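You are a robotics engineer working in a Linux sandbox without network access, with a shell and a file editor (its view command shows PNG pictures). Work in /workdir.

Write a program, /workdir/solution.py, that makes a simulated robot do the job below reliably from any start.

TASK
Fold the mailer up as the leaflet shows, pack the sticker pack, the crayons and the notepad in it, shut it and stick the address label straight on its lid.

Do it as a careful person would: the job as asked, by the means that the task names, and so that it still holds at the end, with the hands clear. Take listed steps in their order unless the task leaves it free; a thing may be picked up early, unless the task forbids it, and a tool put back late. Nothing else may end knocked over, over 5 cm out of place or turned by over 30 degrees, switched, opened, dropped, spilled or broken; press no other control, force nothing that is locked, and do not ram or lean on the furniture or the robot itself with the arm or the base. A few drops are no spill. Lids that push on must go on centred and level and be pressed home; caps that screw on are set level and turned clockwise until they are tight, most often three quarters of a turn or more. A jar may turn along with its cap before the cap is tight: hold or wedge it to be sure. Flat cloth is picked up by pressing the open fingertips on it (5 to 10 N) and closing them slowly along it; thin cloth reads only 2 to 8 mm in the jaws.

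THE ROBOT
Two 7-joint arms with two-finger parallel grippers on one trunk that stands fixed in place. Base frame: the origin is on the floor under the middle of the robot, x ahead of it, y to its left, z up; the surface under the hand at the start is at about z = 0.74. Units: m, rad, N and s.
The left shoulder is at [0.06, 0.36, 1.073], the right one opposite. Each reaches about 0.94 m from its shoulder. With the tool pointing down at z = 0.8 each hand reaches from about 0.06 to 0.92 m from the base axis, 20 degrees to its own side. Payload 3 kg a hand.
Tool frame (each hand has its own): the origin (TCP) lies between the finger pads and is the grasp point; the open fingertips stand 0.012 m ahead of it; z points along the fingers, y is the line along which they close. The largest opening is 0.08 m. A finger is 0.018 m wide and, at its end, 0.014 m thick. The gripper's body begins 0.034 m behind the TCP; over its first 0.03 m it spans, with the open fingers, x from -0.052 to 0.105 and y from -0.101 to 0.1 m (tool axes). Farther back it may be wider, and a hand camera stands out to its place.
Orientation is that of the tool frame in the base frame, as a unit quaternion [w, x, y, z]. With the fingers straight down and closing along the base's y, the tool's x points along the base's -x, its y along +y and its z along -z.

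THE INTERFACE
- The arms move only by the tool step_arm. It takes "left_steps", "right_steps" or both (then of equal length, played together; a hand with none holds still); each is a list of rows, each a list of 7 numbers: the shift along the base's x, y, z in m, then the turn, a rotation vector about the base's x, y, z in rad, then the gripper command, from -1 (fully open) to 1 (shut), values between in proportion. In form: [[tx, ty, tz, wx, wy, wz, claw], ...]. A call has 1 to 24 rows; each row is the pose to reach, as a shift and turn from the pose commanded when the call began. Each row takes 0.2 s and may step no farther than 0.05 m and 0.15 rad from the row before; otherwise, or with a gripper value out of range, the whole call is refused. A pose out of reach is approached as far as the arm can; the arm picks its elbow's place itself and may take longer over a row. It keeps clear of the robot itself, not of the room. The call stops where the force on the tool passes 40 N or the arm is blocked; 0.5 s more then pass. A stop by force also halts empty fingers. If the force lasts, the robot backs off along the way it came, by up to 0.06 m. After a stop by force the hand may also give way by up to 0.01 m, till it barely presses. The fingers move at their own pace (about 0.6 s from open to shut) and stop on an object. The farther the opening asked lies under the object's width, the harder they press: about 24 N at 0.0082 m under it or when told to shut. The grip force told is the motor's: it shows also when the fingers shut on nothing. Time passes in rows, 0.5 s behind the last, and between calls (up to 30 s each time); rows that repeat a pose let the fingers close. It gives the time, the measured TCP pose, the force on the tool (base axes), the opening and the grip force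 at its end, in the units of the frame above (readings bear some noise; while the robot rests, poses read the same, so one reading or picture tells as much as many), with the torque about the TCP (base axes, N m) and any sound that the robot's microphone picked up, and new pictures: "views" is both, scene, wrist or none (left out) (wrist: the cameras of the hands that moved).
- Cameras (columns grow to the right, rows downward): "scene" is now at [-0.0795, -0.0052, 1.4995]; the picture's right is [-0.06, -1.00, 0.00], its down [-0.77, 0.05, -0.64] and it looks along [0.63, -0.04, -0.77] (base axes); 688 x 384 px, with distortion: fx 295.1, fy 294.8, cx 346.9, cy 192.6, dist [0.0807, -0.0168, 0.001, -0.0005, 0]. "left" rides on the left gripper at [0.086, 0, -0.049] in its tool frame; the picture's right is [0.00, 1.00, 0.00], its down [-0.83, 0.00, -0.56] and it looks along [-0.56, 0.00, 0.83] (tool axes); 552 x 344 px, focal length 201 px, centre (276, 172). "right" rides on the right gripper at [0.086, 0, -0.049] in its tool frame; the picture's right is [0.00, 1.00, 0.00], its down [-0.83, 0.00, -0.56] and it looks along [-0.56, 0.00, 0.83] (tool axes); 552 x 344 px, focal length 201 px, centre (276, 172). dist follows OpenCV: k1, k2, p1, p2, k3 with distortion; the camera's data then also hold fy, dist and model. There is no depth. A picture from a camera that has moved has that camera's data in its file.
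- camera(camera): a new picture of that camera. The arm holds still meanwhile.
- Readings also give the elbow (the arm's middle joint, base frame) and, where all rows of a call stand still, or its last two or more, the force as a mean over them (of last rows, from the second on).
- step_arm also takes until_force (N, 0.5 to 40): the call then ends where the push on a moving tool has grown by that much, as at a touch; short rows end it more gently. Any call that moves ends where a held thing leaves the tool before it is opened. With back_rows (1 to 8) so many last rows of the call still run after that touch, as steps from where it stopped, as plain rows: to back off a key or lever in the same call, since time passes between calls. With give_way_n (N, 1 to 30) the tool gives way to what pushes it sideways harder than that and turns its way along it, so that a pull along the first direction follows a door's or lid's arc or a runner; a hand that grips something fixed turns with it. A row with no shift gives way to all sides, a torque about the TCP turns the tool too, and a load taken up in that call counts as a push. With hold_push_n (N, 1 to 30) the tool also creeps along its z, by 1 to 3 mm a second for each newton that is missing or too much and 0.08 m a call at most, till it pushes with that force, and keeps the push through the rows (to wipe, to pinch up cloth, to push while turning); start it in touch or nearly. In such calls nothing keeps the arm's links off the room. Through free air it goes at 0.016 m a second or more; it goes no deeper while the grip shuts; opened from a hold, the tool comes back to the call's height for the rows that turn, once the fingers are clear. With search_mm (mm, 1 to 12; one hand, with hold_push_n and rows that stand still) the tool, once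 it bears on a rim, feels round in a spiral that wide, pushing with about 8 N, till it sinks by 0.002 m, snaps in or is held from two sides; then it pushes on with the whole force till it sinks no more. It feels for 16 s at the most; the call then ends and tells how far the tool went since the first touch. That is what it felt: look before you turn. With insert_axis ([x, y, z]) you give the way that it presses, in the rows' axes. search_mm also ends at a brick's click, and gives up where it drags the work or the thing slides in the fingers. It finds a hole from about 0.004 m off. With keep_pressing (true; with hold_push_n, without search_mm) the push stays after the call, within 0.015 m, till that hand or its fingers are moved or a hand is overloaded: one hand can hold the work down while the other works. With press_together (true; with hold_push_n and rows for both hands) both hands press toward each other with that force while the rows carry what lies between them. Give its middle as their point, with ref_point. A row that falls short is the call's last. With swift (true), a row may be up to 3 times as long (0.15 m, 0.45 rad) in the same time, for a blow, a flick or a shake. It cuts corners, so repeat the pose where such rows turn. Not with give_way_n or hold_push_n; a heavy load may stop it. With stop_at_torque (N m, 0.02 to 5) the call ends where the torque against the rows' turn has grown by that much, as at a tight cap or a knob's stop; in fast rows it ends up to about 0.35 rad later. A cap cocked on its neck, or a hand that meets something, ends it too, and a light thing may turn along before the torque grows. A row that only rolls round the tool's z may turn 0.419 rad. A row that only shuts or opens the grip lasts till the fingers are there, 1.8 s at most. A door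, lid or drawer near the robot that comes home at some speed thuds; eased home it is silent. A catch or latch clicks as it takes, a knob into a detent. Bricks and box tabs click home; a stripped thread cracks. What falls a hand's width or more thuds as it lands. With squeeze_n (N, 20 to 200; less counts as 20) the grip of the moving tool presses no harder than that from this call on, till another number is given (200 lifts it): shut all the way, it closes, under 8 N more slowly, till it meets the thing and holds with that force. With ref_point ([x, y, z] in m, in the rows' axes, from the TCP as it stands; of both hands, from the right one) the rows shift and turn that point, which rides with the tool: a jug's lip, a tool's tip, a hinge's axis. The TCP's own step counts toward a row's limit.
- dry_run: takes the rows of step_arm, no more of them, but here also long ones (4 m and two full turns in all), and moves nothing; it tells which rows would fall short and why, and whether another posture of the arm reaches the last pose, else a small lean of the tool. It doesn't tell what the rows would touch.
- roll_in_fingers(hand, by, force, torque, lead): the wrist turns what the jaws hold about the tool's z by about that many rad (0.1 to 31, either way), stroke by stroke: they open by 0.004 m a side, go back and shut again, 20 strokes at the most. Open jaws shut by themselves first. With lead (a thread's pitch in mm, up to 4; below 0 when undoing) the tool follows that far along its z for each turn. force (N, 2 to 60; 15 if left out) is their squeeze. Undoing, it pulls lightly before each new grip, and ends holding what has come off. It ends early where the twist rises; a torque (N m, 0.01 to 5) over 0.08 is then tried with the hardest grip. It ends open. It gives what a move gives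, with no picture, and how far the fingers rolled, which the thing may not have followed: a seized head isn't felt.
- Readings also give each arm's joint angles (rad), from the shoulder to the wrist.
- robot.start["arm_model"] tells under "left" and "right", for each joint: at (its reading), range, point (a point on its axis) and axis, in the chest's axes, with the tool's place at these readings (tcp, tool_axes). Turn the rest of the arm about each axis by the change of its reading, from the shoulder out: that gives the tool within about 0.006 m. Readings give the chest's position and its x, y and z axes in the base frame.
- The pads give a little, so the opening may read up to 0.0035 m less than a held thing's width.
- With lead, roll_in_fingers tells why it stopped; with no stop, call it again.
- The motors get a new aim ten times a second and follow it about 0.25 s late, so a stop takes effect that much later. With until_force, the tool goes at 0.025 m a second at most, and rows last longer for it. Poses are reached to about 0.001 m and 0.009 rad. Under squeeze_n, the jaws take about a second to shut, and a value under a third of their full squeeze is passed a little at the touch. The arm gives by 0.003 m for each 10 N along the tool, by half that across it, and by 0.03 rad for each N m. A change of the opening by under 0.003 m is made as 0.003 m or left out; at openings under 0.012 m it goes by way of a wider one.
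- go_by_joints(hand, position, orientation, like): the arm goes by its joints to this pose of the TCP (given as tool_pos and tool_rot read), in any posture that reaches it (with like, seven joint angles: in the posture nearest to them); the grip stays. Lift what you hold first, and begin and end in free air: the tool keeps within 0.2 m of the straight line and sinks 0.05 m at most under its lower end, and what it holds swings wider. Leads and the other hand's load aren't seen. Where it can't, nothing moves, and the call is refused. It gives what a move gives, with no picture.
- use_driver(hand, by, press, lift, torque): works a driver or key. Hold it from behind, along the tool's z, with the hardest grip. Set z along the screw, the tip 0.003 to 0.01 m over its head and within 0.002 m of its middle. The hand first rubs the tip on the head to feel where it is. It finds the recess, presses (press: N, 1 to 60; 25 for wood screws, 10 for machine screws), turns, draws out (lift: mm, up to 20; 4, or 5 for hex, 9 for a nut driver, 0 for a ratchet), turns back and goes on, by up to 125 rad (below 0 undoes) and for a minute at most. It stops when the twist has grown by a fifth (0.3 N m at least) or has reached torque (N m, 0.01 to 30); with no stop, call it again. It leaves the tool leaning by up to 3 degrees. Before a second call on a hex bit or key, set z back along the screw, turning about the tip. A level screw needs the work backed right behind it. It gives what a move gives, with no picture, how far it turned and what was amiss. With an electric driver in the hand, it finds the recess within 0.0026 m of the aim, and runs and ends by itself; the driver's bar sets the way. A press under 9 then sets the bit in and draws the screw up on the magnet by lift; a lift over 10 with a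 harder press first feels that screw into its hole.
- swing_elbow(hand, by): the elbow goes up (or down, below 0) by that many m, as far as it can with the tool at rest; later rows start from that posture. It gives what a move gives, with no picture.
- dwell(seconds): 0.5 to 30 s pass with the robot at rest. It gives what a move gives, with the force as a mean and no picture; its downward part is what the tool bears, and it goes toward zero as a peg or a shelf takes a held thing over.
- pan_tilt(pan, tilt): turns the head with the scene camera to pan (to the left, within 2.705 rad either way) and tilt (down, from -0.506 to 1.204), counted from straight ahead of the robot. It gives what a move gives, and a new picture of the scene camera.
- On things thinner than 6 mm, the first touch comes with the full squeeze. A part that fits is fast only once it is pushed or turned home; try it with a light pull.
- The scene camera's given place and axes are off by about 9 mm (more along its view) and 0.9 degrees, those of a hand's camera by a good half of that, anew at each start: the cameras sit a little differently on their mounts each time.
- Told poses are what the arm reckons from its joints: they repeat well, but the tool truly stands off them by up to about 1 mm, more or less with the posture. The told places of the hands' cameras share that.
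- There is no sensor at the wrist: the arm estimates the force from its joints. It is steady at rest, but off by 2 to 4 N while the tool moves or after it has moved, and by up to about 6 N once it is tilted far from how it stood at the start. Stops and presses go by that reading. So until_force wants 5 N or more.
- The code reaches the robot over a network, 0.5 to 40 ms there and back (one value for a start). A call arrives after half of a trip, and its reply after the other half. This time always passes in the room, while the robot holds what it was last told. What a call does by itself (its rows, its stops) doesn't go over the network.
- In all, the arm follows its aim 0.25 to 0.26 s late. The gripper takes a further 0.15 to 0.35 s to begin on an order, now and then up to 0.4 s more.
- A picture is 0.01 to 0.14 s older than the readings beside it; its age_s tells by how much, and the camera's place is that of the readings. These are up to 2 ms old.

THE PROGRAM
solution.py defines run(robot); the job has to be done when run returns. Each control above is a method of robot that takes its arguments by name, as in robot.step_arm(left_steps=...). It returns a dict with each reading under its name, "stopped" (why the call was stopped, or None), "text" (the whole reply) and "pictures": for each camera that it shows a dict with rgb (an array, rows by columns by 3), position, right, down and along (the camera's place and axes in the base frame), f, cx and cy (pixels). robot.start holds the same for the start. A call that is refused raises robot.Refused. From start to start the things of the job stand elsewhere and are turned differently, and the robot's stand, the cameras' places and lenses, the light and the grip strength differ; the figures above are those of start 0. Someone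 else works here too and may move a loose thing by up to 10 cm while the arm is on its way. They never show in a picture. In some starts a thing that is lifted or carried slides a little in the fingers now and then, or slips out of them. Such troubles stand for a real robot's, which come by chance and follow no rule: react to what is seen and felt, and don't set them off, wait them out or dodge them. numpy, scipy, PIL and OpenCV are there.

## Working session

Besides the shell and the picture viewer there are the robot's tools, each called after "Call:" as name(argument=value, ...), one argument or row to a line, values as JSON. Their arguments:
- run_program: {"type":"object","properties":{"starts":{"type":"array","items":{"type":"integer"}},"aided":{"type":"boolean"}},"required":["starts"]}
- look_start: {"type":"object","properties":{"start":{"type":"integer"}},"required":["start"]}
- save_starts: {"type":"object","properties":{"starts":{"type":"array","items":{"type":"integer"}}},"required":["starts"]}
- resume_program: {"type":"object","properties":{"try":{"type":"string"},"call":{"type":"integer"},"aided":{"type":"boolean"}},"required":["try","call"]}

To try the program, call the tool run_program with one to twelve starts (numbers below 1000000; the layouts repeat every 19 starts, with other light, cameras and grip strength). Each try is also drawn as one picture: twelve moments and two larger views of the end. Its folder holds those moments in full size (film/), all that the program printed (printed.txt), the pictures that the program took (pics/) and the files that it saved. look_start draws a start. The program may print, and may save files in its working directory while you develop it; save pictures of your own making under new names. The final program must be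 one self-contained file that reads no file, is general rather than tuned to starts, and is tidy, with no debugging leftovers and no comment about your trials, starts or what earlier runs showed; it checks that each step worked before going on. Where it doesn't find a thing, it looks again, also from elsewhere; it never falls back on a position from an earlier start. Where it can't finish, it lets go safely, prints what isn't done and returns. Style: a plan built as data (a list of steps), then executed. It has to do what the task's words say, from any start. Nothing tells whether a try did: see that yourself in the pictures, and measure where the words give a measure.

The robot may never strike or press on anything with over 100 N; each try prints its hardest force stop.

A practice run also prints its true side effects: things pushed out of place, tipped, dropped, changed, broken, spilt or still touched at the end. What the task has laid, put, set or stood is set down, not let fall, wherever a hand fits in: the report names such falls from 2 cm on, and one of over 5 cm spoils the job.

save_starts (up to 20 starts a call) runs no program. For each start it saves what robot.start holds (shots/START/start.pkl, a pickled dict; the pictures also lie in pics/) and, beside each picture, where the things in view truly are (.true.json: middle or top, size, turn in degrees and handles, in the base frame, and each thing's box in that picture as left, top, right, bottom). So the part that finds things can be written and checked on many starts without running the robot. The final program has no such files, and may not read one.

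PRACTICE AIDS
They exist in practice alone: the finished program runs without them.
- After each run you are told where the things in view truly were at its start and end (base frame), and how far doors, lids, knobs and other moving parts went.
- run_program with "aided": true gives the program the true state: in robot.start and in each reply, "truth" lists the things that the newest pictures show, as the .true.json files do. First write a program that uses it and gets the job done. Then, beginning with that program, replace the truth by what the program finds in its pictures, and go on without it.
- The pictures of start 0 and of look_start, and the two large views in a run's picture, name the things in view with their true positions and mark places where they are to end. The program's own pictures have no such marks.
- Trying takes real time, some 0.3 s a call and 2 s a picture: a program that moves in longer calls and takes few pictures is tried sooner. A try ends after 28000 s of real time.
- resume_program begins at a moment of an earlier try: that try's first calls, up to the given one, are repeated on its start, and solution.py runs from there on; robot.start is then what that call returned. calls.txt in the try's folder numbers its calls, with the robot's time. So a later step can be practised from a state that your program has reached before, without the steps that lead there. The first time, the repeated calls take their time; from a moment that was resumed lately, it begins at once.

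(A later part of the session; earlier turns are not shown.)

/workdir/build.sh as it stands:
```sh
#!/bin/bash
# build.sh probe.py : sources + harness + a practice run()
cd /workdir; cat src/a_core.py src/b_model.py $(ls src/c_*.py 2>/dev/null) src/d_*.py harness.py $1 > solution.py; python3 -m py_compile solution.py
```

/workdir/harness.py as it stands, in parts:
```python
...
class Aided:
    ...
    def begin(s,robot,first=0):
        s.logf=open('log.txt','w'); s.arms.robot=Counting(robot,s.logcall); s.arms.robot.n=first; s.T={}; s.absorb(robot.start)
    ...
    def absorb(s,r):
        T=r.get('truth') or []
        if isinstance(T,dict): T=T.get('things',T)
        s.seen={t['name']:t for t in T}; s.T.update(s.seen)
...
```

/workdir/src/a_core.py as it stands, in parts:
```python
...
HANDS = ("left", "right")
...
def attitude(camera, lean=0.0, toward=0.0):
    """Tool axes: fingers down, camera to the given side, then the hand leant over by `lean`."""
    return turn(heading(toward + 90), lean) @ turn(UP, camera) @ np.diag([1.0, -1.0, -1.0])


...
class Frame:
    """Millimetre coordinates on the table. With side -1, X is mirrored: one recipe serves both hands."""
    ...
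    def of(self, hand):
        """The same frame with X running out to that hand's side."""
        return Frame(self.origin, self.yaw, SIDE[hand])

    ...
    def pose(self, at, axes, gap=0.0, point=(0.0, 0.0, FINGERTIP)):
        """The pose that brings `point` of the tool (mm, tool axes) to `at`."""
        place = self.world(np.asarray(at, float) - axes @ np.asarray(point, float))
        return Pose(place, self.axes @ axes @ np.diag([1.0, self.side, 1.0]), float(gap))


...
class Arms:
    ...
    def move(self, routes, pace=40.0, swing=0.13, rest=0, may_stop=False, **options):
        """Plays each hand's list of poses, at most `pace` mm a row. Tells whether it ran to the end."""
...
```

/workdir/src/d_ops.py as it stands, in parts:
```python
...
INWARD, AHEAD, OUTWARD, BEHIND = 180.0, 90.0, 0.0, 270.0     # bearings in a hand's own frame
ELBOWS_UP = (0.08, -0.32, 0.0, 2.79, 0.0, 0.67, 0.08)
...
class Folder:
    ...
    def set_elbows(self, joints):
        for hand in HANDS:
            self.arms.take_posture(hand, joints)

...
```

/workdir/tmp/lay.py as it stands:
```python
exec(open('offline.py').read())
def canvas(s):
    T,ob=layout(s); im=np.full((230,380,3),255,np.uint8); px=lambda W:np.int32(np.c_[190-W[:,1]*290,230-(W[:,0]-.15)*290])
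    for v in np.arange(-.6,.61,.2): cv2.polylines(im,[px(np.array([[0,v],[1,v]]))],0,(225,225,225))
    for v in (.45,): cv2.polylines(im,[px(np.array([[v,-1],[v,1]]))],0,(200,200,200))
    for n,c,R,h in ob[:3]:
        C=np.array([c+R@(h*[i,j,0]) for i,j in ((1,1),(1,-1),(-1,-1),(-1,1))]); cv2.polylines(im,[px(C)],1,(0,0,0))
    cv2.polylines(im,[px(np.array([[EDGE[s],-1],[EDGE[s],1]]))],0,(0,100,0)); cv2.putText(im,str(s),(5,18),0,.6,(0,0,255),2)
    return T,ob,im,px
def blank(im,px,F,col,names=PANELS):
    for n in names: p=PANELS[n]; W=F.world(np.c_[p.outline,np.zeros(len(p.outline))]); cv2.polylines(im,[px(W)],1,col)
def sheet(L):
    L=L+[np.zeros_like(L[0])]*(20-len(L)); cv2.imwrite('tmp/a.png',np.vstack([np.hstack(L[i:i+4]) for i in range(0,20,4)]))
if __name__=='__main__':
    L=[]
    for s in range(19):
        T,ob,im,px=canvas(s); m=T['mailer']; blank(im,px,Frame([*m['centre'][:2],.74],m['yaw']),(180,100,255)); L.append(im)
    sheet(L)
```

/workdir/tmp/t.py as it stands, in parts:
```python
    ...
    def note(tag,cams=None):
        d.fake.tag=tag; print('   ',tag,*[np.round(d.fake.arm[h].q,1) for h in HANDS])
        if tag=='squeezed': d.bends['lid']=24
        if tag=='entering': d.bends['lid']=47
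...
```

```bash
cd /workdir; cat model.py; cat tmp/plan.py; cat tmp/foot.py; cat tmp/p.py; cat show.py; ls runs; cat runs/049*/log.txt | tail -80
```

```text
"""Offline stand-in for the robot: kinematics and clearances only."""
import numpy as np, pickle
from scipy.spatial.transform import Rotation as Rot
START=pickle.load(open('/workdir/shots/0/start.pkl','rb'))
CH=np.array([0,0,1.073])
def rodr(a,t):
    K=np.array([[0,-a[2],a[1]],[a[2],0,-a[0]],[-a[1],a[0],0]]); return np.eye(3)+np.sin(t)*K+(1-np.cos(t))*K@K
class Arm:
    def __init__(s,h):
        m=START['arm_model'][h]; s.h=h
        s.q0=np.array(m['at']); s.lim=np.array(m['range']); s.P=np.array(m['point'])+CH
        s.A=np.array(m['axis']); s.A/=np.linalg.norm(s.A,axis=1)[:,None]
        s.t=np.array(m['tcp'])+CH; s.T=Rot.from_matrix(np.array(m['tool_axes']).T).as_matrix(); s.q=s.q0.copy()
    def fk(s,q):
        R=np.eye(3); d=np.zeros(3); P=[];A=[]
        for i in range(7):
            p=R@s.P[i]+d; a=R@s.A[i]; P.append(p);A.append(a)
            Q=rodr(a,q[i]-s.q0[i]); R=Q@R; d=Q@(d-p)+p
        return R@s.t+d,R@s.T,np.array(P),np.array(A)
    def ik(s,p,R,q=None,n=40):
        q=(s.q if q is None else q).copy()
        for it in range(n):
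            t,T,P,A=s.fk(q); e=np.r_[p-t,0.3*Rot.from_matrix(R@T.T).as_rotvec()]
            J=np.vstack([np.cross(A,t-P).T,0.3*A.T])
            lo=q-s.lim[:,0]; hi=s.lim[:,1]-q
            push=np.clip(0.25-lo,0,1)-np.clip(0.25-hi,0,1)
            if np.linalg.norm(e)<2e-4 and it>=3: break
            w=np.ones(7)
            for k in range(3):
                Jw=J*w; Ji=Jw.T@np.linalg.inv(Jw@Jw.T+1e-5*np.eye(6))
                dq=w*(Ji@e)+(w*((np.eye(7)-Ji@Jw)@(push*0.4)) if it<6 else 0)
                bad=((q+dq<s.lim[:,0])|(q+dq>s.lim[:,1]))&(w>0)&(np.minimum(lo,hi)<1e-3)
                if not bad.any(): break
                w[bad]=0
            m=np.abs(dq).max()
            q=np.clip(q+dq*min(1,0.25/max(m,1e-9)),s.lim[:,0],s.lim[:,1])
        t,T,P,A=s.fk(q)
        return q,np.linalg.norm(np.r_[p-t,0.3*Rot.from_matrix(R@T.T).as_rotvec()])
    def capsules(s):
        t,T,P,A=s.fk(s.q); z=T[:,2]; tip=t+0.012*z
        y5=A[5]*(1 if s.h=='right' else -1); w=P[4]; f=A[4]*np.sign(A[4]@(w-P[3]))
        e5=w-0.384*f; j7=tip-0.219*z
        return [('upper',P[0],P[2],.075),('elbow',P[3]-.06*A[3],P[3]+.06*A[3],.062),('fore',e5,w-.22*f,.062),
                ('bar',w-.2*f+.04*y5,w+.09*y5,.04),('cap',w+.07*y5,w,.05),('l6',w,j7,.048),('j7',tip-.19*z,tip-.258*z,.045),('l7',tip-.155*z,tip-.16*z,.05)]
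def hand_boxes(w):
    """(name, centre, half) in the tool frame, m"""
    B=[('slab',(0,0,-46),(20,104,12)),('slab',(0,0,-88),(30,104,30)),('box',(-40,0,-73),(12,17,23)),('cam',(97,0,-73),(20,21,22)),('strut',(42,0,-98),(14,6,8)),('strut',(68,0,-86),(14,6,8))]
    for g in (1,-1): B+=[('finger',(0,g*(w/2+7),2),(9,7,10)),('finger',(0,g*(w/2+12),-21),(9,12,13))]
    return [(n,np.array(c)/1000,np.array(h)/1000) for n,c,h in B]
def box_points(c,h):
    g=[np.linspace(-a,a,max(2,int(2*a/0.012)+1)) for a in h]
    P=np.stack(np.meshgrid(*g,indexing='ij'),-1).reshape(-1,3); return c+P[(np.abs(np.abs(P)-h)<1e-9).sum(1)>=1]
_cache={}
def hand_points(w):
    k=int(round(w/4))*4
    if k not in _cache:
        L=[(n,box_points(c,h)) for n,c,h in hand_boxes(k)]
        _cache[k]=(np.vstack([p for n,p in L]),np.concatenate([[n]*len(p) for n,p in L]))
    return _cache[k]
def sd_box(P,c,h):
    d=np.abs(P-c)-h; return np.linalg.norm(np.maximum(d,0),axis=-1)+np.minimum(d.max(-1),0)
def sd_cap(P,a,b,r):
    u=b-a; t=np.clip((P-a)@u/(u@u),0,1); return np.linalg.norm(P-a-t[:,None]*u,axis=1)-r
class Fake:
    class Refused(Exception): pass
    def __init__(s,start=0,obstacles=()):
        st=pickle.load(open(f'/workdir/shots/{start}/start.pkl','rb')); s.start=st
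        s.arm={h:Arm(h) for h in ('left','right')}; s.w={h:80 for h in s.arm}; s.p={};s.R={}
        for h,a in s.arm.items():
            a.q=np.array(st[h+'_joint angles']); s.p[h],s.R[h]=a.fk(a.q)[:2]
        s.obst=list(obstacles)+[('stand',np.array([-.03,0,.64]),np.eye(3),np.array([.2,.6,.1]))]
        s.t=0; s.worst={}; s.tag=''; s.extra=None; s.trace=[]
    def cloud(s,h):
        P,n=hand_points(s.w[h]); P=P@s.R[h].T+s.p[h]; r=np.zeros(len(P)); caps=s.arm[h].capsules()
        C=np.vstack([np.linspace(a,b,6) for _,a,b,_ in caps])
        return np.vstack([P,C]),np.r_[r,np.repeat([c[3] for c in caps],6)],np.r_[n,np.repeat([c[0] for c in caps],6)],caps
    def note(s,kind,v,what):
        k=(s.tag,kind)
        if k not in s.worst or v<s.worst[k][0]: s.worst[k]=(v,what)
    def check(s,moved):
        C={h:s.cloud(h) for h in s.arm}
        P,r,n,_=C['left']; Q=(P-s.p['right'])@s.R['right']
        for name,d in [(m,sd_box(Q,c,h)) for m,c,h in hand_boxes(s.w['right'])]+[(m,sd_cap(P,a,b,q)) for m,a,b,q in C['right'][3]]:
            i=np.argmin(d-r); s.note('arms',1000*(d-r)[i],f'{n[i]}/{name}')
        for h in moved:
            P,r,n,_=C[h]; body=n!='finger'
            on=P[:,0]>s.edge; z=np.where(on&body,P[:,2]-r-.74,1); i=np.argmin(z); s.note('table',1000*z[i],f'{h[0]} {n[i]}')
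            for name,c,R,half in s.obst+(s.extra() if s.extra else []):
                d=sd_box((P-c)@R,0,half)-r
                if name.startswith('m '): d=np.where(body,d,1)
                if name=='stand': d=np.where((n=='upper'),1,d)
                i=np.argmin(d); s.note('mailer' if name.startswith('m ') else 'room',1000*d[i],f'{h[0]} {n[i]}/{name}')
    edge=0.24
    def reply(s):
        r={'stopped':None,'text':'','time':round(s.t,1),'pictures':{}}
        for h in s.arm:
            r[h+'_tool_pos']=s.p[h].copy(); r[h+'_tool_rot']=np.roll(Rot.from_matrix(s.R[h]).as_quat(),1)
            r[h+'_wrist_force']=np.zeros(3); r[h+'_opening']=max(3,s.w[h]+(10 if s.w[h] in(40,36) else 0))/1000; r[h+'_joint angles']=s.arm[h].q.copy(); r[h+'_elbow']=s.arm[h].fk(s.arm[h].q)[2][3]
        return r
    def step_arm(s,left_steps=None,right_steps=None,**k):
        rows={h:r for h,r in (('left',left_steps),('right',right_steps)) if r}; base={h:(s.p[h],s.R[h]) for h in rows}
        for i in range(len(next(iter(rows.values())))):
            change=False
            for h,r in rows.items():
                if i and r[i]==r[i-1]: continue
                change=True
                s.p[h]=base[h][0]+r[i][:3]; s.R[h]=Rot.from_rotvec(r[i][3:6]).as_matrix()@base[h][1]; s.w[h]=(1-r[i][6])*40
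                a=s.arm[h]; a.q,e=a.ik(s.p[h],s.R[h]); m=np.minimum(a.q-a.lim[:,0],a.lim[:,1]-a.q)
                s.note('reach',np.degrees(m.min()) if e<1e-3 else -1000*e,f'{h[0]} j{m.argmin()+1}')
            if change: s.check(rows); s.note('elbow',640-1000*s.arm['left'].fk(s.arm['left'].q)[2][3][1],'')
            s.t+=.2
        s.t+=.5; return s.reply()
    def go_by_joints(s,hand,position,orientation,like=None):
        a=s.arm[hand]; p=np.array(position); R=Rot.from_quat(np.roll(orientation,-1)).as_matrix()
        q,e=a.ik(p,R,np.array(like),200); q0=a.q.copy()
        for t in np.linspace(0,1,8)[1:]:
            a.q=q0+(q-q0)*t; s.p[hand],s.R[hand]=a.fk(a.q)[:2]; s.check([hand])
        s.p[hand],s.R[hand]=p,R; s.t+=3; return s.reply()
    def swing_elbow(s,hand,by):
        a=s.arm[hand]; c=s.chains[hand]
        if abs(c.swing(a.q))>10: a.q=swung(a,c,10*np.sign(c.swing(a.q)))
        s.t+=2; s.swings=getattr(s,'swings',0)+1; return s.reply()
    def dwell(s,seconds): s.t+=seconds; return s.reply()
    def report(s,limits=dict(reach=3,arms=15,table=6,room=10,mailer=3,elbow=160),everything=False):
        out=[]
        for tag in dict.fromkeys(k[0] for k in s.worst):
            L=[f'{k[1]} {v[0]:.0f} ({v[1]})' for k,v in s.worst.items() if k[0]==tag and (everything or v[0]<limits[k[1]])]
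            if L: out.append(f'{tag}: '+', '.join(L))
        return out
def swung(a,c,deg):
    q=a.q.copy(); p,R=a.fk(q)[:2]
    for i in range(200):
        d=deg-c.swing(q)
        if abs(d)<.7: break
        t,T,P,A=a.fk(q); n=np.linalg.svd(np.vstack([np.cross(A,t-P).T,A.T]))[2][-1]
        n*=np.sign((c.swing(q+1e-3*n)-c.swing(q))*d); q2=q+n*.03
        if np.any((q2<a.lim[:,0]+.03)|(q2>a.lim[:,1]-.03)): break
        q=q2
    return a.ik(p,R,q)[0]
exec(open('tmp/lay.py').read().split("if __name__")[0])
import pickle,sys
M=pickle.load(open('tmp/foot.pkl','rb')); G=np.arange(-500,501,10)
def pts(H,z,sign=1): I=np.argwhere(H<z); return np.c_[sign*G[I[:,0]],G[I[:,1]]].astype(float)
def rect(x0,x1,y0,y1): return np.array([(x,y) for x in np.linspace(x0,x1,8) for y in np.linspace(y0,y1,6)])
def hull(P): return cv2.convexHull(np.float32(P))[:,0]
def dense(P):
    H=hull(P); return np.vstack([np.linspace(a,b,int(np.linalg.norm(a-b)/15)+2) for a,b in zip(H,np.roll(H,1,0))])
def foot(ops,hold,flat,z):
    L=[dense(np.vstack([pts(M[o],z),[[0,0]]])) for o in ops if len(pts(M[o],z))]
    if hold and z>60: L.append(dense(pts(M['hold'],z,-1)))
    L.append(dense(rect(-222 if flat else -102,222,-58,58)))
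    return np.vstack(L)
X,Y,W=np.meshgrid(np.arange(.42,.561,.01),np.arange(-.26,.161,.01),np.arange(-115,-64,5.),indexing='ij'); X,Y,W=X.ravel(),Y.ravel(),W.ravel()
def plan(s,hand,ops,hold,flat):
    T,ob=layout(s); cl=np.full(len(X),999.)
    for (n,c,R,h),z in zip(ob[:2],(30,83)):
        P=foot(ops,hold,flat,z)*[SIDE[hand],1]/1000; co,si=np.cos(np.radians(W))[:,None],np.sin(np.radians(W))[:,None]
        wx=X[:,None]+co*P[:,0]-si*P[:,1]-c[0]; wy=Y[:,None]+si*P[:,0]+co*P[:,1]-c[1]
        d=np.stack([np.abs(wx*R[0,0]+wy*R[1,0])-h[0],np.abs(wx*R[0,1]+wy*R[1,1])-h[1]],-1)
        cl=np.minimum(cl,1000*(np.linalg.norm(np.maximum(d,0),axis=-1)+np.minimum(d.max(-1),0)).min(1))
    cost=-np.minimum(cl,20)*3+((X-.47)/.01)**2*.6+(Y/.02)**2*.3+((W+90)/5)**2*1.0+1e4*(X<EDGE[s]+.07)
    i=np.argmin(cost); return f'{X[i]:.2f} {Y[i]:5.2f} {W[i]+90:3.0f} [{cl[i]:3.0f}]'
print('   first: L ears | L side | second R ||| first R ears | R side | second L')
for s in range(19):
    print(f'{s:2}',*[' | '.join([plan(s,h,['back ear','front ear'],1,1),plan(s,h,['side'],0,1),plan(s,OTHER[h],['back ear','front ear','side'],0,0)])+' |||' for h in HANDS])
exec(open('offline.py').read())
import pickle
G=np.arange(-500,501,10)
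def sweep(fn):
    d=Dry(0); d.mailer=Frame([.467,0,.74],-90); d.bends={'front wall':81,'back wall':45,'lid':9}
    d.do('park'); d.do('set_elbows',ELBOWS_UP); H=np.full((101,101),999.)
    def check(moved):
        for h in moved:
            P,r,n,_=d.fake.cloud(h); L=d.mailer.local(P); z=L[:,2]-1000*r
            k=(z<130)&(np.abs(L[:,:2]).max(1)<495); I=np.round((L[k,:2]+500)/10).astype(int); np.minimum.at(H,(I[:,0],I[:,1]),z[k])
    d.fake.check=check
    try: fn(d)
    except Trouble: pass
    return H
ops={'hold':lambda d:d.hold_side_down('right'),'bw':lambda d:d.raise_back_wall('right'),'back ear':lambda d:d.fold_back_ear('right'),'front ear':lambda d:d.fold_front_ear('right'),
 'take':lambda d:d.take_front_wall('right'),'side':lambda d:d.raise_side('right'),'roll':lambda d:d.roll_side('right'),'startbw':lambda d:d.start_back_wall('right'),'fw':lambda d:d.raise_front_wall('right')}
M={k:sweep(f) for k,f in ops.items()}; pickle.dump(M,open('tmp/foot.pkl','wb'))
for k,H in M.items():
    for z in (30,83):
        I=np.argwhere(H<z); I=I[G[I[:,0]]>200]
        if len(I): print(k,z,'X to',G[I[:,0]].max(),'Y',G[I[:,1]].min(),G[I[:,1]].max(), 'far part Y',*[f(G[I[G[I[:,0]]>G[I[:,0]].max()-40,1]]) for f in (min,max)])
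import matplotlib; matplotlib.use('Agg'); import matplotlib.pyplot as plt
fig,ax=plt.subplots(4,5,figsize=(20,11))
for s,a in zip(range(19),ax.flat):
    T,ob=layout(s)
    for n,c,R,h in ob[:3]:
        C=np.array([c+R@(h*[i,j,0]) for i,j in ((1,1),(1,-1),(-1,-1),(-1,1),(1,1))]); a.plot(-C[:,1],C[:,0])
    m=T['mailer']; F=Frame([*m['centre'][:2],.74],m['yaw'])
    for p in PANELS.values(): W=F.world(np.c_[p.outline,np.zeros(len(p.outline))]); a.fill(-W[:,1],W[:,0],c='pink')
    a.axhline(EDGE[s],c='k'); a.set_title(s); a.set_xlim(-.65,.65); a.set_ylim(.15,.95); a.set_aspect(1); a.grid()
plt.tight_layout(); plt.savefig('tmp/a.png',dpi=80)
class J(Aided,Folder): pass
def item(t): return Frame([*t['centre'][:2],t['centre'][2]+t['size'][2]/2],wrap(t['yaw'],180)-90)
def run(robot):
    j=J(robot); j.begin(robot,310); a=j.arms; j.quiet=True
    j.mailer=Frame([.471,.003,.74],-89); j.cams=('scene','left'); j.locate(); j.cams=('left',)
    for n,x,z,w in (('sticker pack',-40,18,50),('crayons',40,18,46),('notepad',-40,29,50)):
        j.watch=(n,)
        j.pick_item(item(j.T[n]),w); j.log(j.state()); j.lay_item(x,z,w)
    j.park(); j.set_elbows(ELBOWS_UP); j.watch=('sticker pack','crayons','notepad'); j.cams=('scene','left'); j.locate('PACKED'); j.watch=(); j.bends['lid']=7
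    j.cams=('left','scene'); j.tuck_wings(); j.cams=('scene','left','right'); j.note('out'); j.park(); j.note('END')
import sys,glob,os,cv2,numpy as np
# show.py [run] [pattern] [cols] [scale] [first] [last] : montage of a run's pictures, and its log
a=sys.argv[1:]+['']*7
runs=sorted(glob.glob('runs/*'))
run=runs[-1] if a[0] in('','-') else [r for r in runs if os.path.basename(r).startswith(a[0])][-1]
fs=[f for f in sorted(glob.glob(run+'/pics/*'+(a[1] if a[1]!='-' else '')+'*.png')) if '/000_' not in f]
cols=int(a[2] or 3); sc=float(a[3] or 1); fs=fs[int(a[4] or 0):int(a[5] or 999)]
ims=[]
for f in fs:
    i=cv2.imread(f)
    if 'scene' in f: i=cv2.resize(i[int(os.environ.get('Y0',70)):,int(os.environ.get('X0',210)):][:200,:321],(552,344),interpolation=cv2.INTER_CUBIC)
    else: i=i[::-1,::-1].copy()
    cv2.putText(i,os.path.basename(f)[:-4],(3,14),0,0.5,(0,0,255),1); ims.append(i)
if ims:
    while len(ims)%cols: ims.append(np.zeros_like(ims[0]))
    M=np.vstack([np.hstack(ims[i:i+cols]) for i in range(0,len(ims),cols)])
    cv2.imwrite('tmp/a.png',cv2.resize(M,None,fx=sc,fy=sc,interpolation=cv2.INTER_AREA if sc<1 else cv2.INTER_CUBIC))
else: cv2.imwrite("tmp/a.png",np.zeros((8,8,3),np.uint8))
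print(run,len(fs))
002_start0
003_start0
004_start0
005_start0
006_start0
007_start0
008_start0
009_start0
010_start0
011_start0
012_start0
013_start0
014_start0
015_start0
016_start0
017_start0
018_start0
019_start0
020_start0
021_start0
022_start0
023_start0
024_start0
025_start0
026_start0
027_start0
028_start0
029_start0
030_start0
031_start0
032_start0
033_start0
034_start0
035_start0
036_start0
037_start0
038_start0
039_start0
040_start0
041_start0
042_start0
043_start0
044_start0
045_start0
046_start0
047_start0
048_start0
049_start0
050_start0
  #187 locate: [mailer [0 0 1] yaw 0 tilt 0] L=9 FW=78 BW=72 | l -430,-48,190 F -1,1,-1 o0 e43 | r 188,-1,108 F 1,0,-0 o70 e34 emax 0.45
  #198 up: bw~72 bw~73 [mailer [ 1 -1  1] yaw 0 tilt 0] LIW=4 LWT=4 LOW=84 FW=90 LBE=88 L=9 | l -77,-9,94 F -2,-1,-0 o60 e19 | r 80,-59,29 F 2,1,8 o3 e29 emax 0.43
  #200 rest: bw~72 [mailer [ 0 -2  2] yaw 1 tilt 0] LFE=85 LOW=40 FW=90 LBE=88 | l -132,-29,78 F -1,0,-3 o79 e22 | r 80,-60,29 F 2,2,7 o3 e29 emax 0.22
  #204 squared: bw~93 bw~93 [mailer [-2 -5  3] yaw 2 tilt 1] FW=90 L=12 | l -67,26,187 F -3,4,1 o0 e25 | r 80,-61,29 F 1,-3,6 o3 e29 emax 0.25
  #207 left: [mailer [ 0 -2  1] yaw 1 tilt 0] FW=90 BW=85 L=10 | l -176,102,185 F 1,-0,-0 o0 e27 | r 79,-60,28 F 2,-0,8 o3 e29 emax 0.27
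  #212 roll: [mailer [ 1 -2  1] yaw 0 tilt 0] LOW=90 LIW=48 LWT=96 LFE=90 FW=90 BW=85 | l -94,-6,21 F -1,-0,3 o65 e16 | r 80,-60,28 F 4,-1,8 o3 e29 emax 0.28
  #214 clamp: [mailer [ 0 -2  1] yaw 0 tilt 0] LIW=109 LOW=90 LWT=71 LFE=90 FW=90 BW=85 | l -95,-5,23 F 1,1,8 o9 e16 | r 79,-60,28 F -0,0,4 o3 e29 emax 0.16
215 t=358 l -95,-4,17 F -5,-5,25 o9 e16 | r 79,-60,28 F 1,1,4 o3 e29  heard: click, click
  #216 pressed: [mailer [ 0 -2  1] yaw 0 tilt 0] LOW=90 LIW=96 LWT=84 LFE=90 FW=90 BW=87 | l -95,-4,17 F -5,-5,25 o9 e16 | r 79,-60,28 F 1,1,4 o3 e29 emax 0.16
  #220 open: bw~87 [mailer [ 0 -3  2] yaw 1 tilt 0] LWT=84 LIW=96 LOW=90 FW=90 LFE=90 L=7 | l -95,-6,91 F -0,1,-0 o30 e19 | r 79,-60,28 F 2,0,6 o3 e29 emax 0.19
  #224 carried: [mailer [ 0 -3  2] yaw 1 tilt 0] FW=90 BW=88 L=7 LFE=90 | l -330,-40,190 F -1,-0,0 o0 e43 | r 80,-60,28 F 2,-0,4 o3 e25 emax 0.46
  #234 locate: bw~87 [mailer [ 0 -3  1] yaw 1 tilt 0] LWT=84 LOW=90 | l -330,-40,190 F 0,-1,0 o0 e36 | r 331,-40,190 F -0,0,-1 o0 e36 emax 0.43
  #242 held: [mailer [-3  0  2] yaw 0 tilt 0] LFE=90 LIW=95 LWT=84 LOW=90 FW=90 BW=88 L=7 | l -66,-59,38 F -2,-4,14 o3 e24 | r 330,-43,190 F -0,0,-0 o0 e36 emax 0.37
      243 step_arm 390.3 [ 0.2 -0.2 -0.1  2.7  0.1  0.6 -0.4] 1 y-0.36
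      244 step_arm 391.4 [ 0.3 -0.1 -0.1  2.7  0.4  0.6 -0.9] 1 y-0.35
      245 step_arm 392.5 [ 0.3  0.1 -0.1  2.6  0.6  0.6 -1.4] -0 y-0.34
      246 step_arm 393.6 [ 0.3  0.2 -0.1  2.5  0.8  0.6 -1.9] -1 y-0.33
      247 step_arm 395.4 [ 0.2  0.5  0.1  2.3  1.   0.6 -2.4] 3 y-0.30
      248 step_arm 397.4 [ 0.3  0.4  0.2  2.4  1.5  0.4 -2.3] 5 y-0.29
      249 step_arm 398.9 [ 0.3  0.4  0.2  2.4  1.8  0.2 -2.2] 6 y-0.28
      250 step_arm 400.0 [ 0.4  0.5  0.2  2.3  2.2  0.1 -2.2] 5 y-0.26
      251 step_arm 401.5 [ 0.6  0.5  0.1  2.1  2.6  0.  -2. ] 3 y-0.22
      252 step_arm 403.4 [ 0.6  0.6  0.1  2.   2.5 -0.2 -1.9] 4 y-0.21
252 t=403 l -66,-57,38 F -2,-1,13 o3 e24 | r 41,40,27 F -5,-4,4 o5 e21  the right forearm leant on something, up to 16 N
  #253 ear: [mailer [-5  4  1] yaw 1 tilt 0] RBE=160 LFE=90 BW=84 LIW=95 LWT=84 LOW=90 FW=90 L=4 | l -66,-57,38 F -2,-1,13 o3 e24 | r 41,40,27 F -5,-4,4 o5 e21 emax 0.24
      254 step_arm 406.2 [ 0.6  0.3  0.   2.4  2.1  0.2 -1.9] 1 y-0.26
254 t=406 l -66,-57,38 F -2,-0,12 o3 e24 | r 122,2,72 F -1,0,-0 o30 e26  the right forearm leant on something, up to 10 N
  #255 back ear: bw~87 [mailer [-4  3  2] yaw 1 tilt 0] LFE=90 LIW=95 LWT=84 LOW=90 FW=90 RBE=84 | l -66,-57,38 F -2,-0,12 o3 e24 | r 122,2,72 F -1,0,-0 o30 e26 emax 0.24
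      256 step_arm 408.2 [ 0.6  0.3  0.1  2.7  0.9  0.  -0.8] 2 y-0.26
      257 step_arm 412.7 [ 0.9  0.4 -0.2  2.5  0.7  0.2 -0.2] -4 y-0.21
  #258 ear: bw~87 [mailer [-4  3  2] yaw 0 tilt 0] RFE=151 LFE=90 LIW=95 LWT=84 LOW=90 RBE=84 FW=90 | l -66,-57,38 F -1,-1,12 o3 e24 | r 70,-24,36 F 1,1,1 o0 e21 emax 0.24
      259 step_arm 415.3 [ 0.8  0.2 -0.2  2.7  0.5  0.2 -0.3] -2 y-0.28
  #260 ears: bw~87 [mailer [-4  3  2] yaw 0 tilt 0] LFE=90 LIW=95 LWT=84 LOW=90 FW=90 RFE=79 RBE=84 | l -66,-57,38 F -2,-1,12 o3 e24 | r 142,-29,84 F 0,-0,1 o0 e28 emax 0.24
  #270 locate: [mailer [-4  2  1] yaw 0 tilt 0] LWT=84 LOW=90 LFE=90 RFE=79 | l -331,-31,190 F -0,-0,0 o0 e36 | r 330,-42,190 F 2,1,0 o0 e36 emax 0.37
  #283 up: [mailer [1 4 2] yaw 1 tilt 0] RIW=3 LFE=90 RWT=4 LIW=95 LWT=84 LOW=90 ROW=86 RFE=89 FW=89 | l -80,-58,34 F -2,-1,7 o3 e26 | r 77,-10,94 F 2,0,-0 o60 e27 emax 0.36
  #285 rest: bw~87 [mailer [1 2 2] yaw 0 tilt 0] LFE=90 LIW=95 LWT=84 LOW=90 RFE=85 ROW=41 FW=89 LBE=90 | l -80,-58,34 F -1,-1,6 o3 e26 | r 132,-29,78 F -2,-1,2 o79 e30 emax 0.26
  #290 roll: bw~87 [mailer [0 3 2] yaw 0 tilt 0] ROW=90 RIW=44 RFE=90 RWT=99 LFE=90 RBE=90 LIW=95 LWT=84 LOW=90 FW=90 | l -80,-58,34 F -3,-1,6 o3 e26 | r 94,-6,20 F 0,0,3 o65 e23 emax 0.26
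  #292 clamp: bw~87 [mailer [1 2 1] yaw 0 tilt 0] RIW=107 ROW=90 RFE=90 RWT=73 LFE=90 RBE=90 LIW=95 LWT=84 LOW=90 FW=90 | l -80,-58,34 F -2,-1,6 o3 e26 | r 96,-6,22 F 2,-1,5 o9 e23 emax 0.26
293 t=464 l -80,-58,34 F -2,0,4 o3 e26 | r 96,-5,17 F 7,-4,26 o9 e23  heard: click, click
  #294 pressed: bw~89 [mailer [1 2 1] yaw 0 tilt 0] ROW=90 RIW=97 RFE=90 RWT=84 LFE=90 RBE=90 LIW=95 LWT=84 LOW=90 FW=90 | l -80,-58,34 F -2,0,4 o3 e26 | r 96,-5,17 F 7,-4,26 o9 e23 emax 0.26
  #298 open: [mailer [1 2 2] yaw 0 tilt 0] LFE=90 RWT=83 LIW=95 LWT=84 LOW=90 RIW=96 ROW=90 RFE=90 FW=90 | l -80,-58,34 F -2,-0,5 o3 e26 | r 95,-6,90 F -0,2,-2 o30 e26 emax 0.26
  #310 END: bw~91 [mailer [1 2 1] yaw 0 tilt 0] LWT=84 RWT=83 LOW=90 LFE=90 ROW=90 RFE=90 LIW=95 LBE=90 RIW=96 | l -327,-33,190 F -2,-2,-0 o0 e36 | r 334,-45,190 F 1,1,0 o0 e36 emax 0.36
```

View /workdir/start0/pics/000_scene.png

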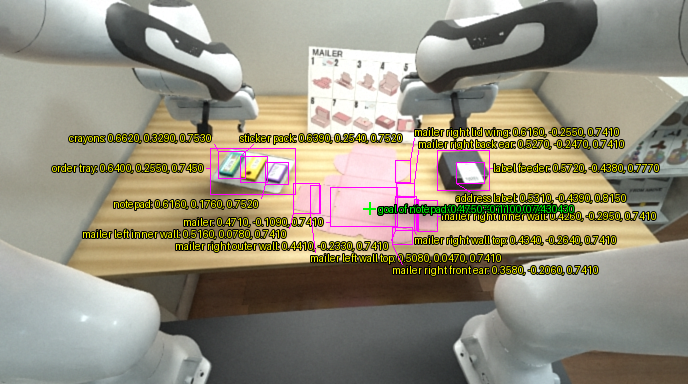

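```bash
cd /workdir; ls runs/049_start0 runs/049_start0/pics | head -120; python3 - <<'E'
import json,glob,pickle
for s in range(19):
    T={t['name']:t for f in glob.glob(f'shots/{s}/pics/*.true.json') for t in json.load(open(f))['things']}
    st=pickle.load(open(f'shots/{s}/start.pkl','rb'))
    print(s,T['mailer']['centre'],T['mailer']['yaw'],T['address label']['centre'],[round(float(v),2) for v in st['left_tool_pos']],[round(float(v),2) for v in st['right_tool_pos']],st['head pan, tilt'],st['chest position'])
print(st.keys()); print({k:(v if k!='rgb' else v.shape) for k,v in st['pictures']['scene'].items()})
E
```

```text
runs/049_start0:
calls.txt
film
film.png
log.txt
pics
printed.txt
solution.py

runs/049_start0/pics:
215_right.json
215_right.png
220_scene.json
220_scene.png
232_scene.json
232_scene.png
234_left.json
234_left.png
238_scene.json
238_scene.png
241_left.json
241_left.png
246_left.json
246_left.png
248_left.json
248_left.png
251_left.json
251_left.png
255_left.json
255_left.png
259_scene.json
259_scene.png
269_scene.json
269_scene.png
277_scene.json
277_scene.png
288_scene.json
288_scene.png
290_scene.json
290_scene.png
293_scene.json
293_scene.png
295_scene.json
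295_scene.png
305_scene.json
305_scene.png
318_scene.json
318_scene.png
320_right.json
320_right.png
325_right.json
325_right.png
327_right.json
327_right.png
329_right.json
329_right.png
333_right.json
333_right.png
344_scene.json
344_scene.png
345_left.json
345_left.png
346_right.json
346_right.png
0 [0.471, -0.109, 0.741] -103.0 [0.531, -0.439, 0.815] [0.57, 0.27, 0.98] [0.47, -0.26, 1.06] [-0.061, 0.881] [0.0, -0.0002, 1.0728]
1 [0.597, -0.021, 0.741] -78.0 [0.704, -0.296, 0.815] [0.45, 0.29, 1.03] [0.53, -0.12, 1.02] [0.066, 0.81] [-0.0001, -0.0, 1.073]
2 [0.464, 0.003, 0.741] -77.0 [0.512, -0.332, 0.815] [0.43, 0.31, 1.03] [0.52, -0.11, 1.02] [0.024, 0.909] [-0.0001, -0.0, 1.0729]
3 [0.488, -0.034, 0.741] 25.0 [0.603, -0.288, 0.815] [0.31, 0.69, 0.99] [0.53, -0.17, 1.01] [-0.038, 0.89] [0.0001, 0.0, 1.0729]
4 [0.489, -0.088, 0.741] -140.0 [0.511, -0.448, 0.815] [0.62, 0.32, 1.04] [0.52, -0.23, 1.05] [-0.033, 0.874] [0.0001, 0.0, 1.073]
5 [0.436, -0.17, 0.741] -72.0 [0.475, -0.448, 0.815] [0.55, 0.15, 1.01] [0.45, -0.29, 0.99] [-0.089, 0.939] [0.0001, 0.0, 1.0729]
6 [0.511, 0.018, 0.741] -114.0 [0.583, -0.407, 0.815] [0.49, 0.31, 0.99] [0.67, -0.16, 1.05] [0.059, 0.852] [-0.0001, 0.0001, 1.0731]
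7 [0.511, -0.109, 0.741] -101.0 [0.579, -0.402, 0.815] [0.49, 0.23, 1.06] [0.63, -0.26, 1.08] [-0.162, 0.874] [-0.0, -0.0001, 1.0729]
8 [0.491, -0.141, 0.741] -57.0 [0.567, -0.448, 0.815] [0.55, 0.19, 1.08] [0.47, -0.21, 1.02] [-0.206, 0.871] [-0.0, 0.0001, 1.0731]
9 [0.446, -0.116, 0.741] -67.0 [0.554, -0.387, 0.815] [0.58, 0.3, 1.05] [0.57, -0.12, 1.01] [0.072, 0.932] [0.0, 0.0001, 1.0731]
10 [0.515, -0.077, 0.741] -82.0 [0.578, -0.478, 0.815] [0.51, 0.25, 1.05] [0.64, -0.18, 1.05] [0.021, 0.901] [-0.0001, -0.0001, 1.073]
11 [0.506, -0.071, 0.741] -89.0 [0.579, -0.403, 0.815] [0.54, 0.3, 1.07] [0.62, -0.18, 0.98] [-0.012, 0.815] [-0.0, -0.0, 1.0732]
12 [0.469, -0.167, 0.741] -54.0 [0.611, -0.443, 0.815] [0.54, 0.2, 1.0] [0.59, -0.26, 0.99] [-0.323, 0.75] [0.0001, -0.0, 1.0731]
13 [0.581, -0.14, 0.741] -64.0 [0.622, -0.469, 0.815] [0.49, 0.21, 1.01] [0.57, -0.23, 1.08] [-0.126, 0.843] [0.0, -0.0002, 1.073]
14 [0.426, -0.086, 0.741] -104.0 [0.556, -0.342, 0.815] [0.49, 0.22, 1.04] [0.5, -0.15, 1.07] [0.009, 0.944] [0.0001, 0.0001, 1.0729]
15 [0.444, -0.212, 0.741] -99.0 [0.517, -0.452, 0.815] [0.62, 0.12, 1.01] [0.53, -0.32, 1.03] [-0.141, 0.939] [0.0001, -0.0, 1.073]
16 [0.455, -0.202, 0.741] -91.0 [0.54, -0.443, 0.815] [0.67, 0.18, 1.05] [0.53, -0.25, 1.04] [-0.051, 0.934] [0.0001, -0.0001, 1.073]
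17 [0.451, -0.166, 0.741] -58.0 [0.496, -0.443, 0.815] [0.58, 0.17, 1.0] [0.62, -0.29, 0.98] [-0.087, 0.89] [-0.0, -0.0002, 1.0731]
18 [0.502, -0.09, 0.741] -76.0 [0.603, -0.429, 0.815] [0.49, 0.19, 1.0] [0.59, -0.19, 1.0] [-0.01, 0.866] [0.0, 0.0001, 1.0729]
dict_keys(['stopped', 'text', 'time', 'left_tool_pos', 'left_tool_rot', 'left_wrist_force', 'left_torque', 'left_opening', 'left_grip_force', 'left_joint angles', 'left_elbow', 'right_tool_pos', 'right_tool_rot', 'right_wrist_force', 'right_torque', 'right_opening', 'right_grip_force', 'right_joint angles', 'right_elbow', 'chest position', 'chest axes', 'head pan, tilt', 'pictures', 'arm_model'])
{'position': array([-7.8400e-02, -9.0000e-04,  1.5009e+00]), 'right': array([-0.0098, -1.    ,  0.    ]), 'down': array([-0.7616,  0.0075, -0.648 ]), 'along': array([ 0.6479, -0.0063, -0.7617]), 'f': 308.9, 'cx': 346.9, 'cy': 192.6, 'fy': 308.6, 'dist': array([ 0.0807, -0.0168,  0.001 , -0.0005,  0.    ]), 'model': 'radial', 'age_s': 0.037, 'rgb': (384, 688, 3)}
```

```bash
cd /workdir; python3 - <<'E'
import cv2,numpy as np
R='runs/049_start0/pics/'
a=cv2.imread(R+'344_scene.png'); b=cv2.imread(R+'259_scene.png')
c=lambda i:cv2.resize(i[90:260,240:430],None,fx=2.9,fy=2.9,interpolation=cv2.INTER_CUBIC)[:490,:551]
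top=np.hstack([cv2.resize(c(x),(552,490)) for x in (a,b)])
r=lambda n:cv2.imread(R+n+'.png')[::-1,::-1]
M=np.vstack([top,np.hstack([r('345_left'),r('346_right')]),np.hstack([r('333_right'),r('255_left')])])
cv2.imwrite('tmp/a.png',M)
E
```

```text
(no output)
```

View /workdir/tmp/a.png

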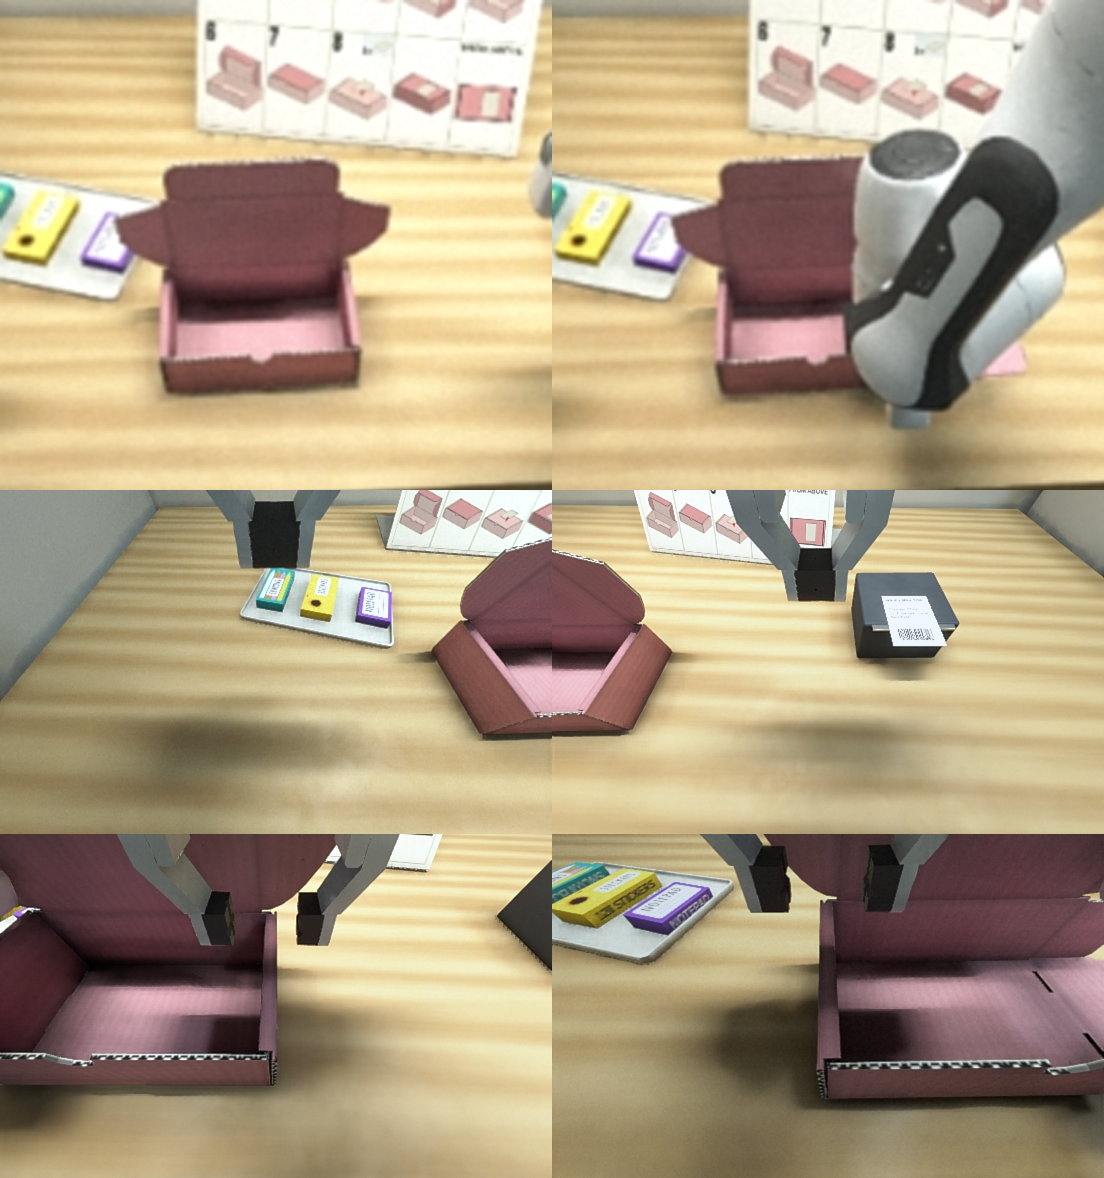

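```bash
cd /workdir; cat > tmp/p.py <<'E'
class J(Aided,Folder): pass
def run(robot):
    j=J(robot); j.begin(robot,0); a=j.arms; j.quiet=False
    m=j.T['mailer']; j.mailer=Frame([*m['centre'][:2],.74],m['yaw'])
    F=Frame(j.mailer.origin,-90)
    a.move({h:[Frame((0.38,0,.74),-90).of(h).pose((340,0,230),attitude(BEHIND),80)] for h in HANDS})
    j.set_elbows(ELBOWS_UP)
    j.absorb(a.robot.pan_tilt(pan=0.0,tilt=0.92)); j.note('A',('left','right'))
    a.move({h:[Frame((F.origin[0]-.07,F.origin[1],.74),-90).of(h).pose((135,0,240),attitude(-60),80)] for h in HANDS})
    j.note('B',('left','right'))
    a.move({h:[F.of(h).pose((135,40,170),attitude(20),80)] for h in HANDS})
    j.note('C',('left','right'))
E
./build.sh tmp/p.py
```

```text
(no output)
```

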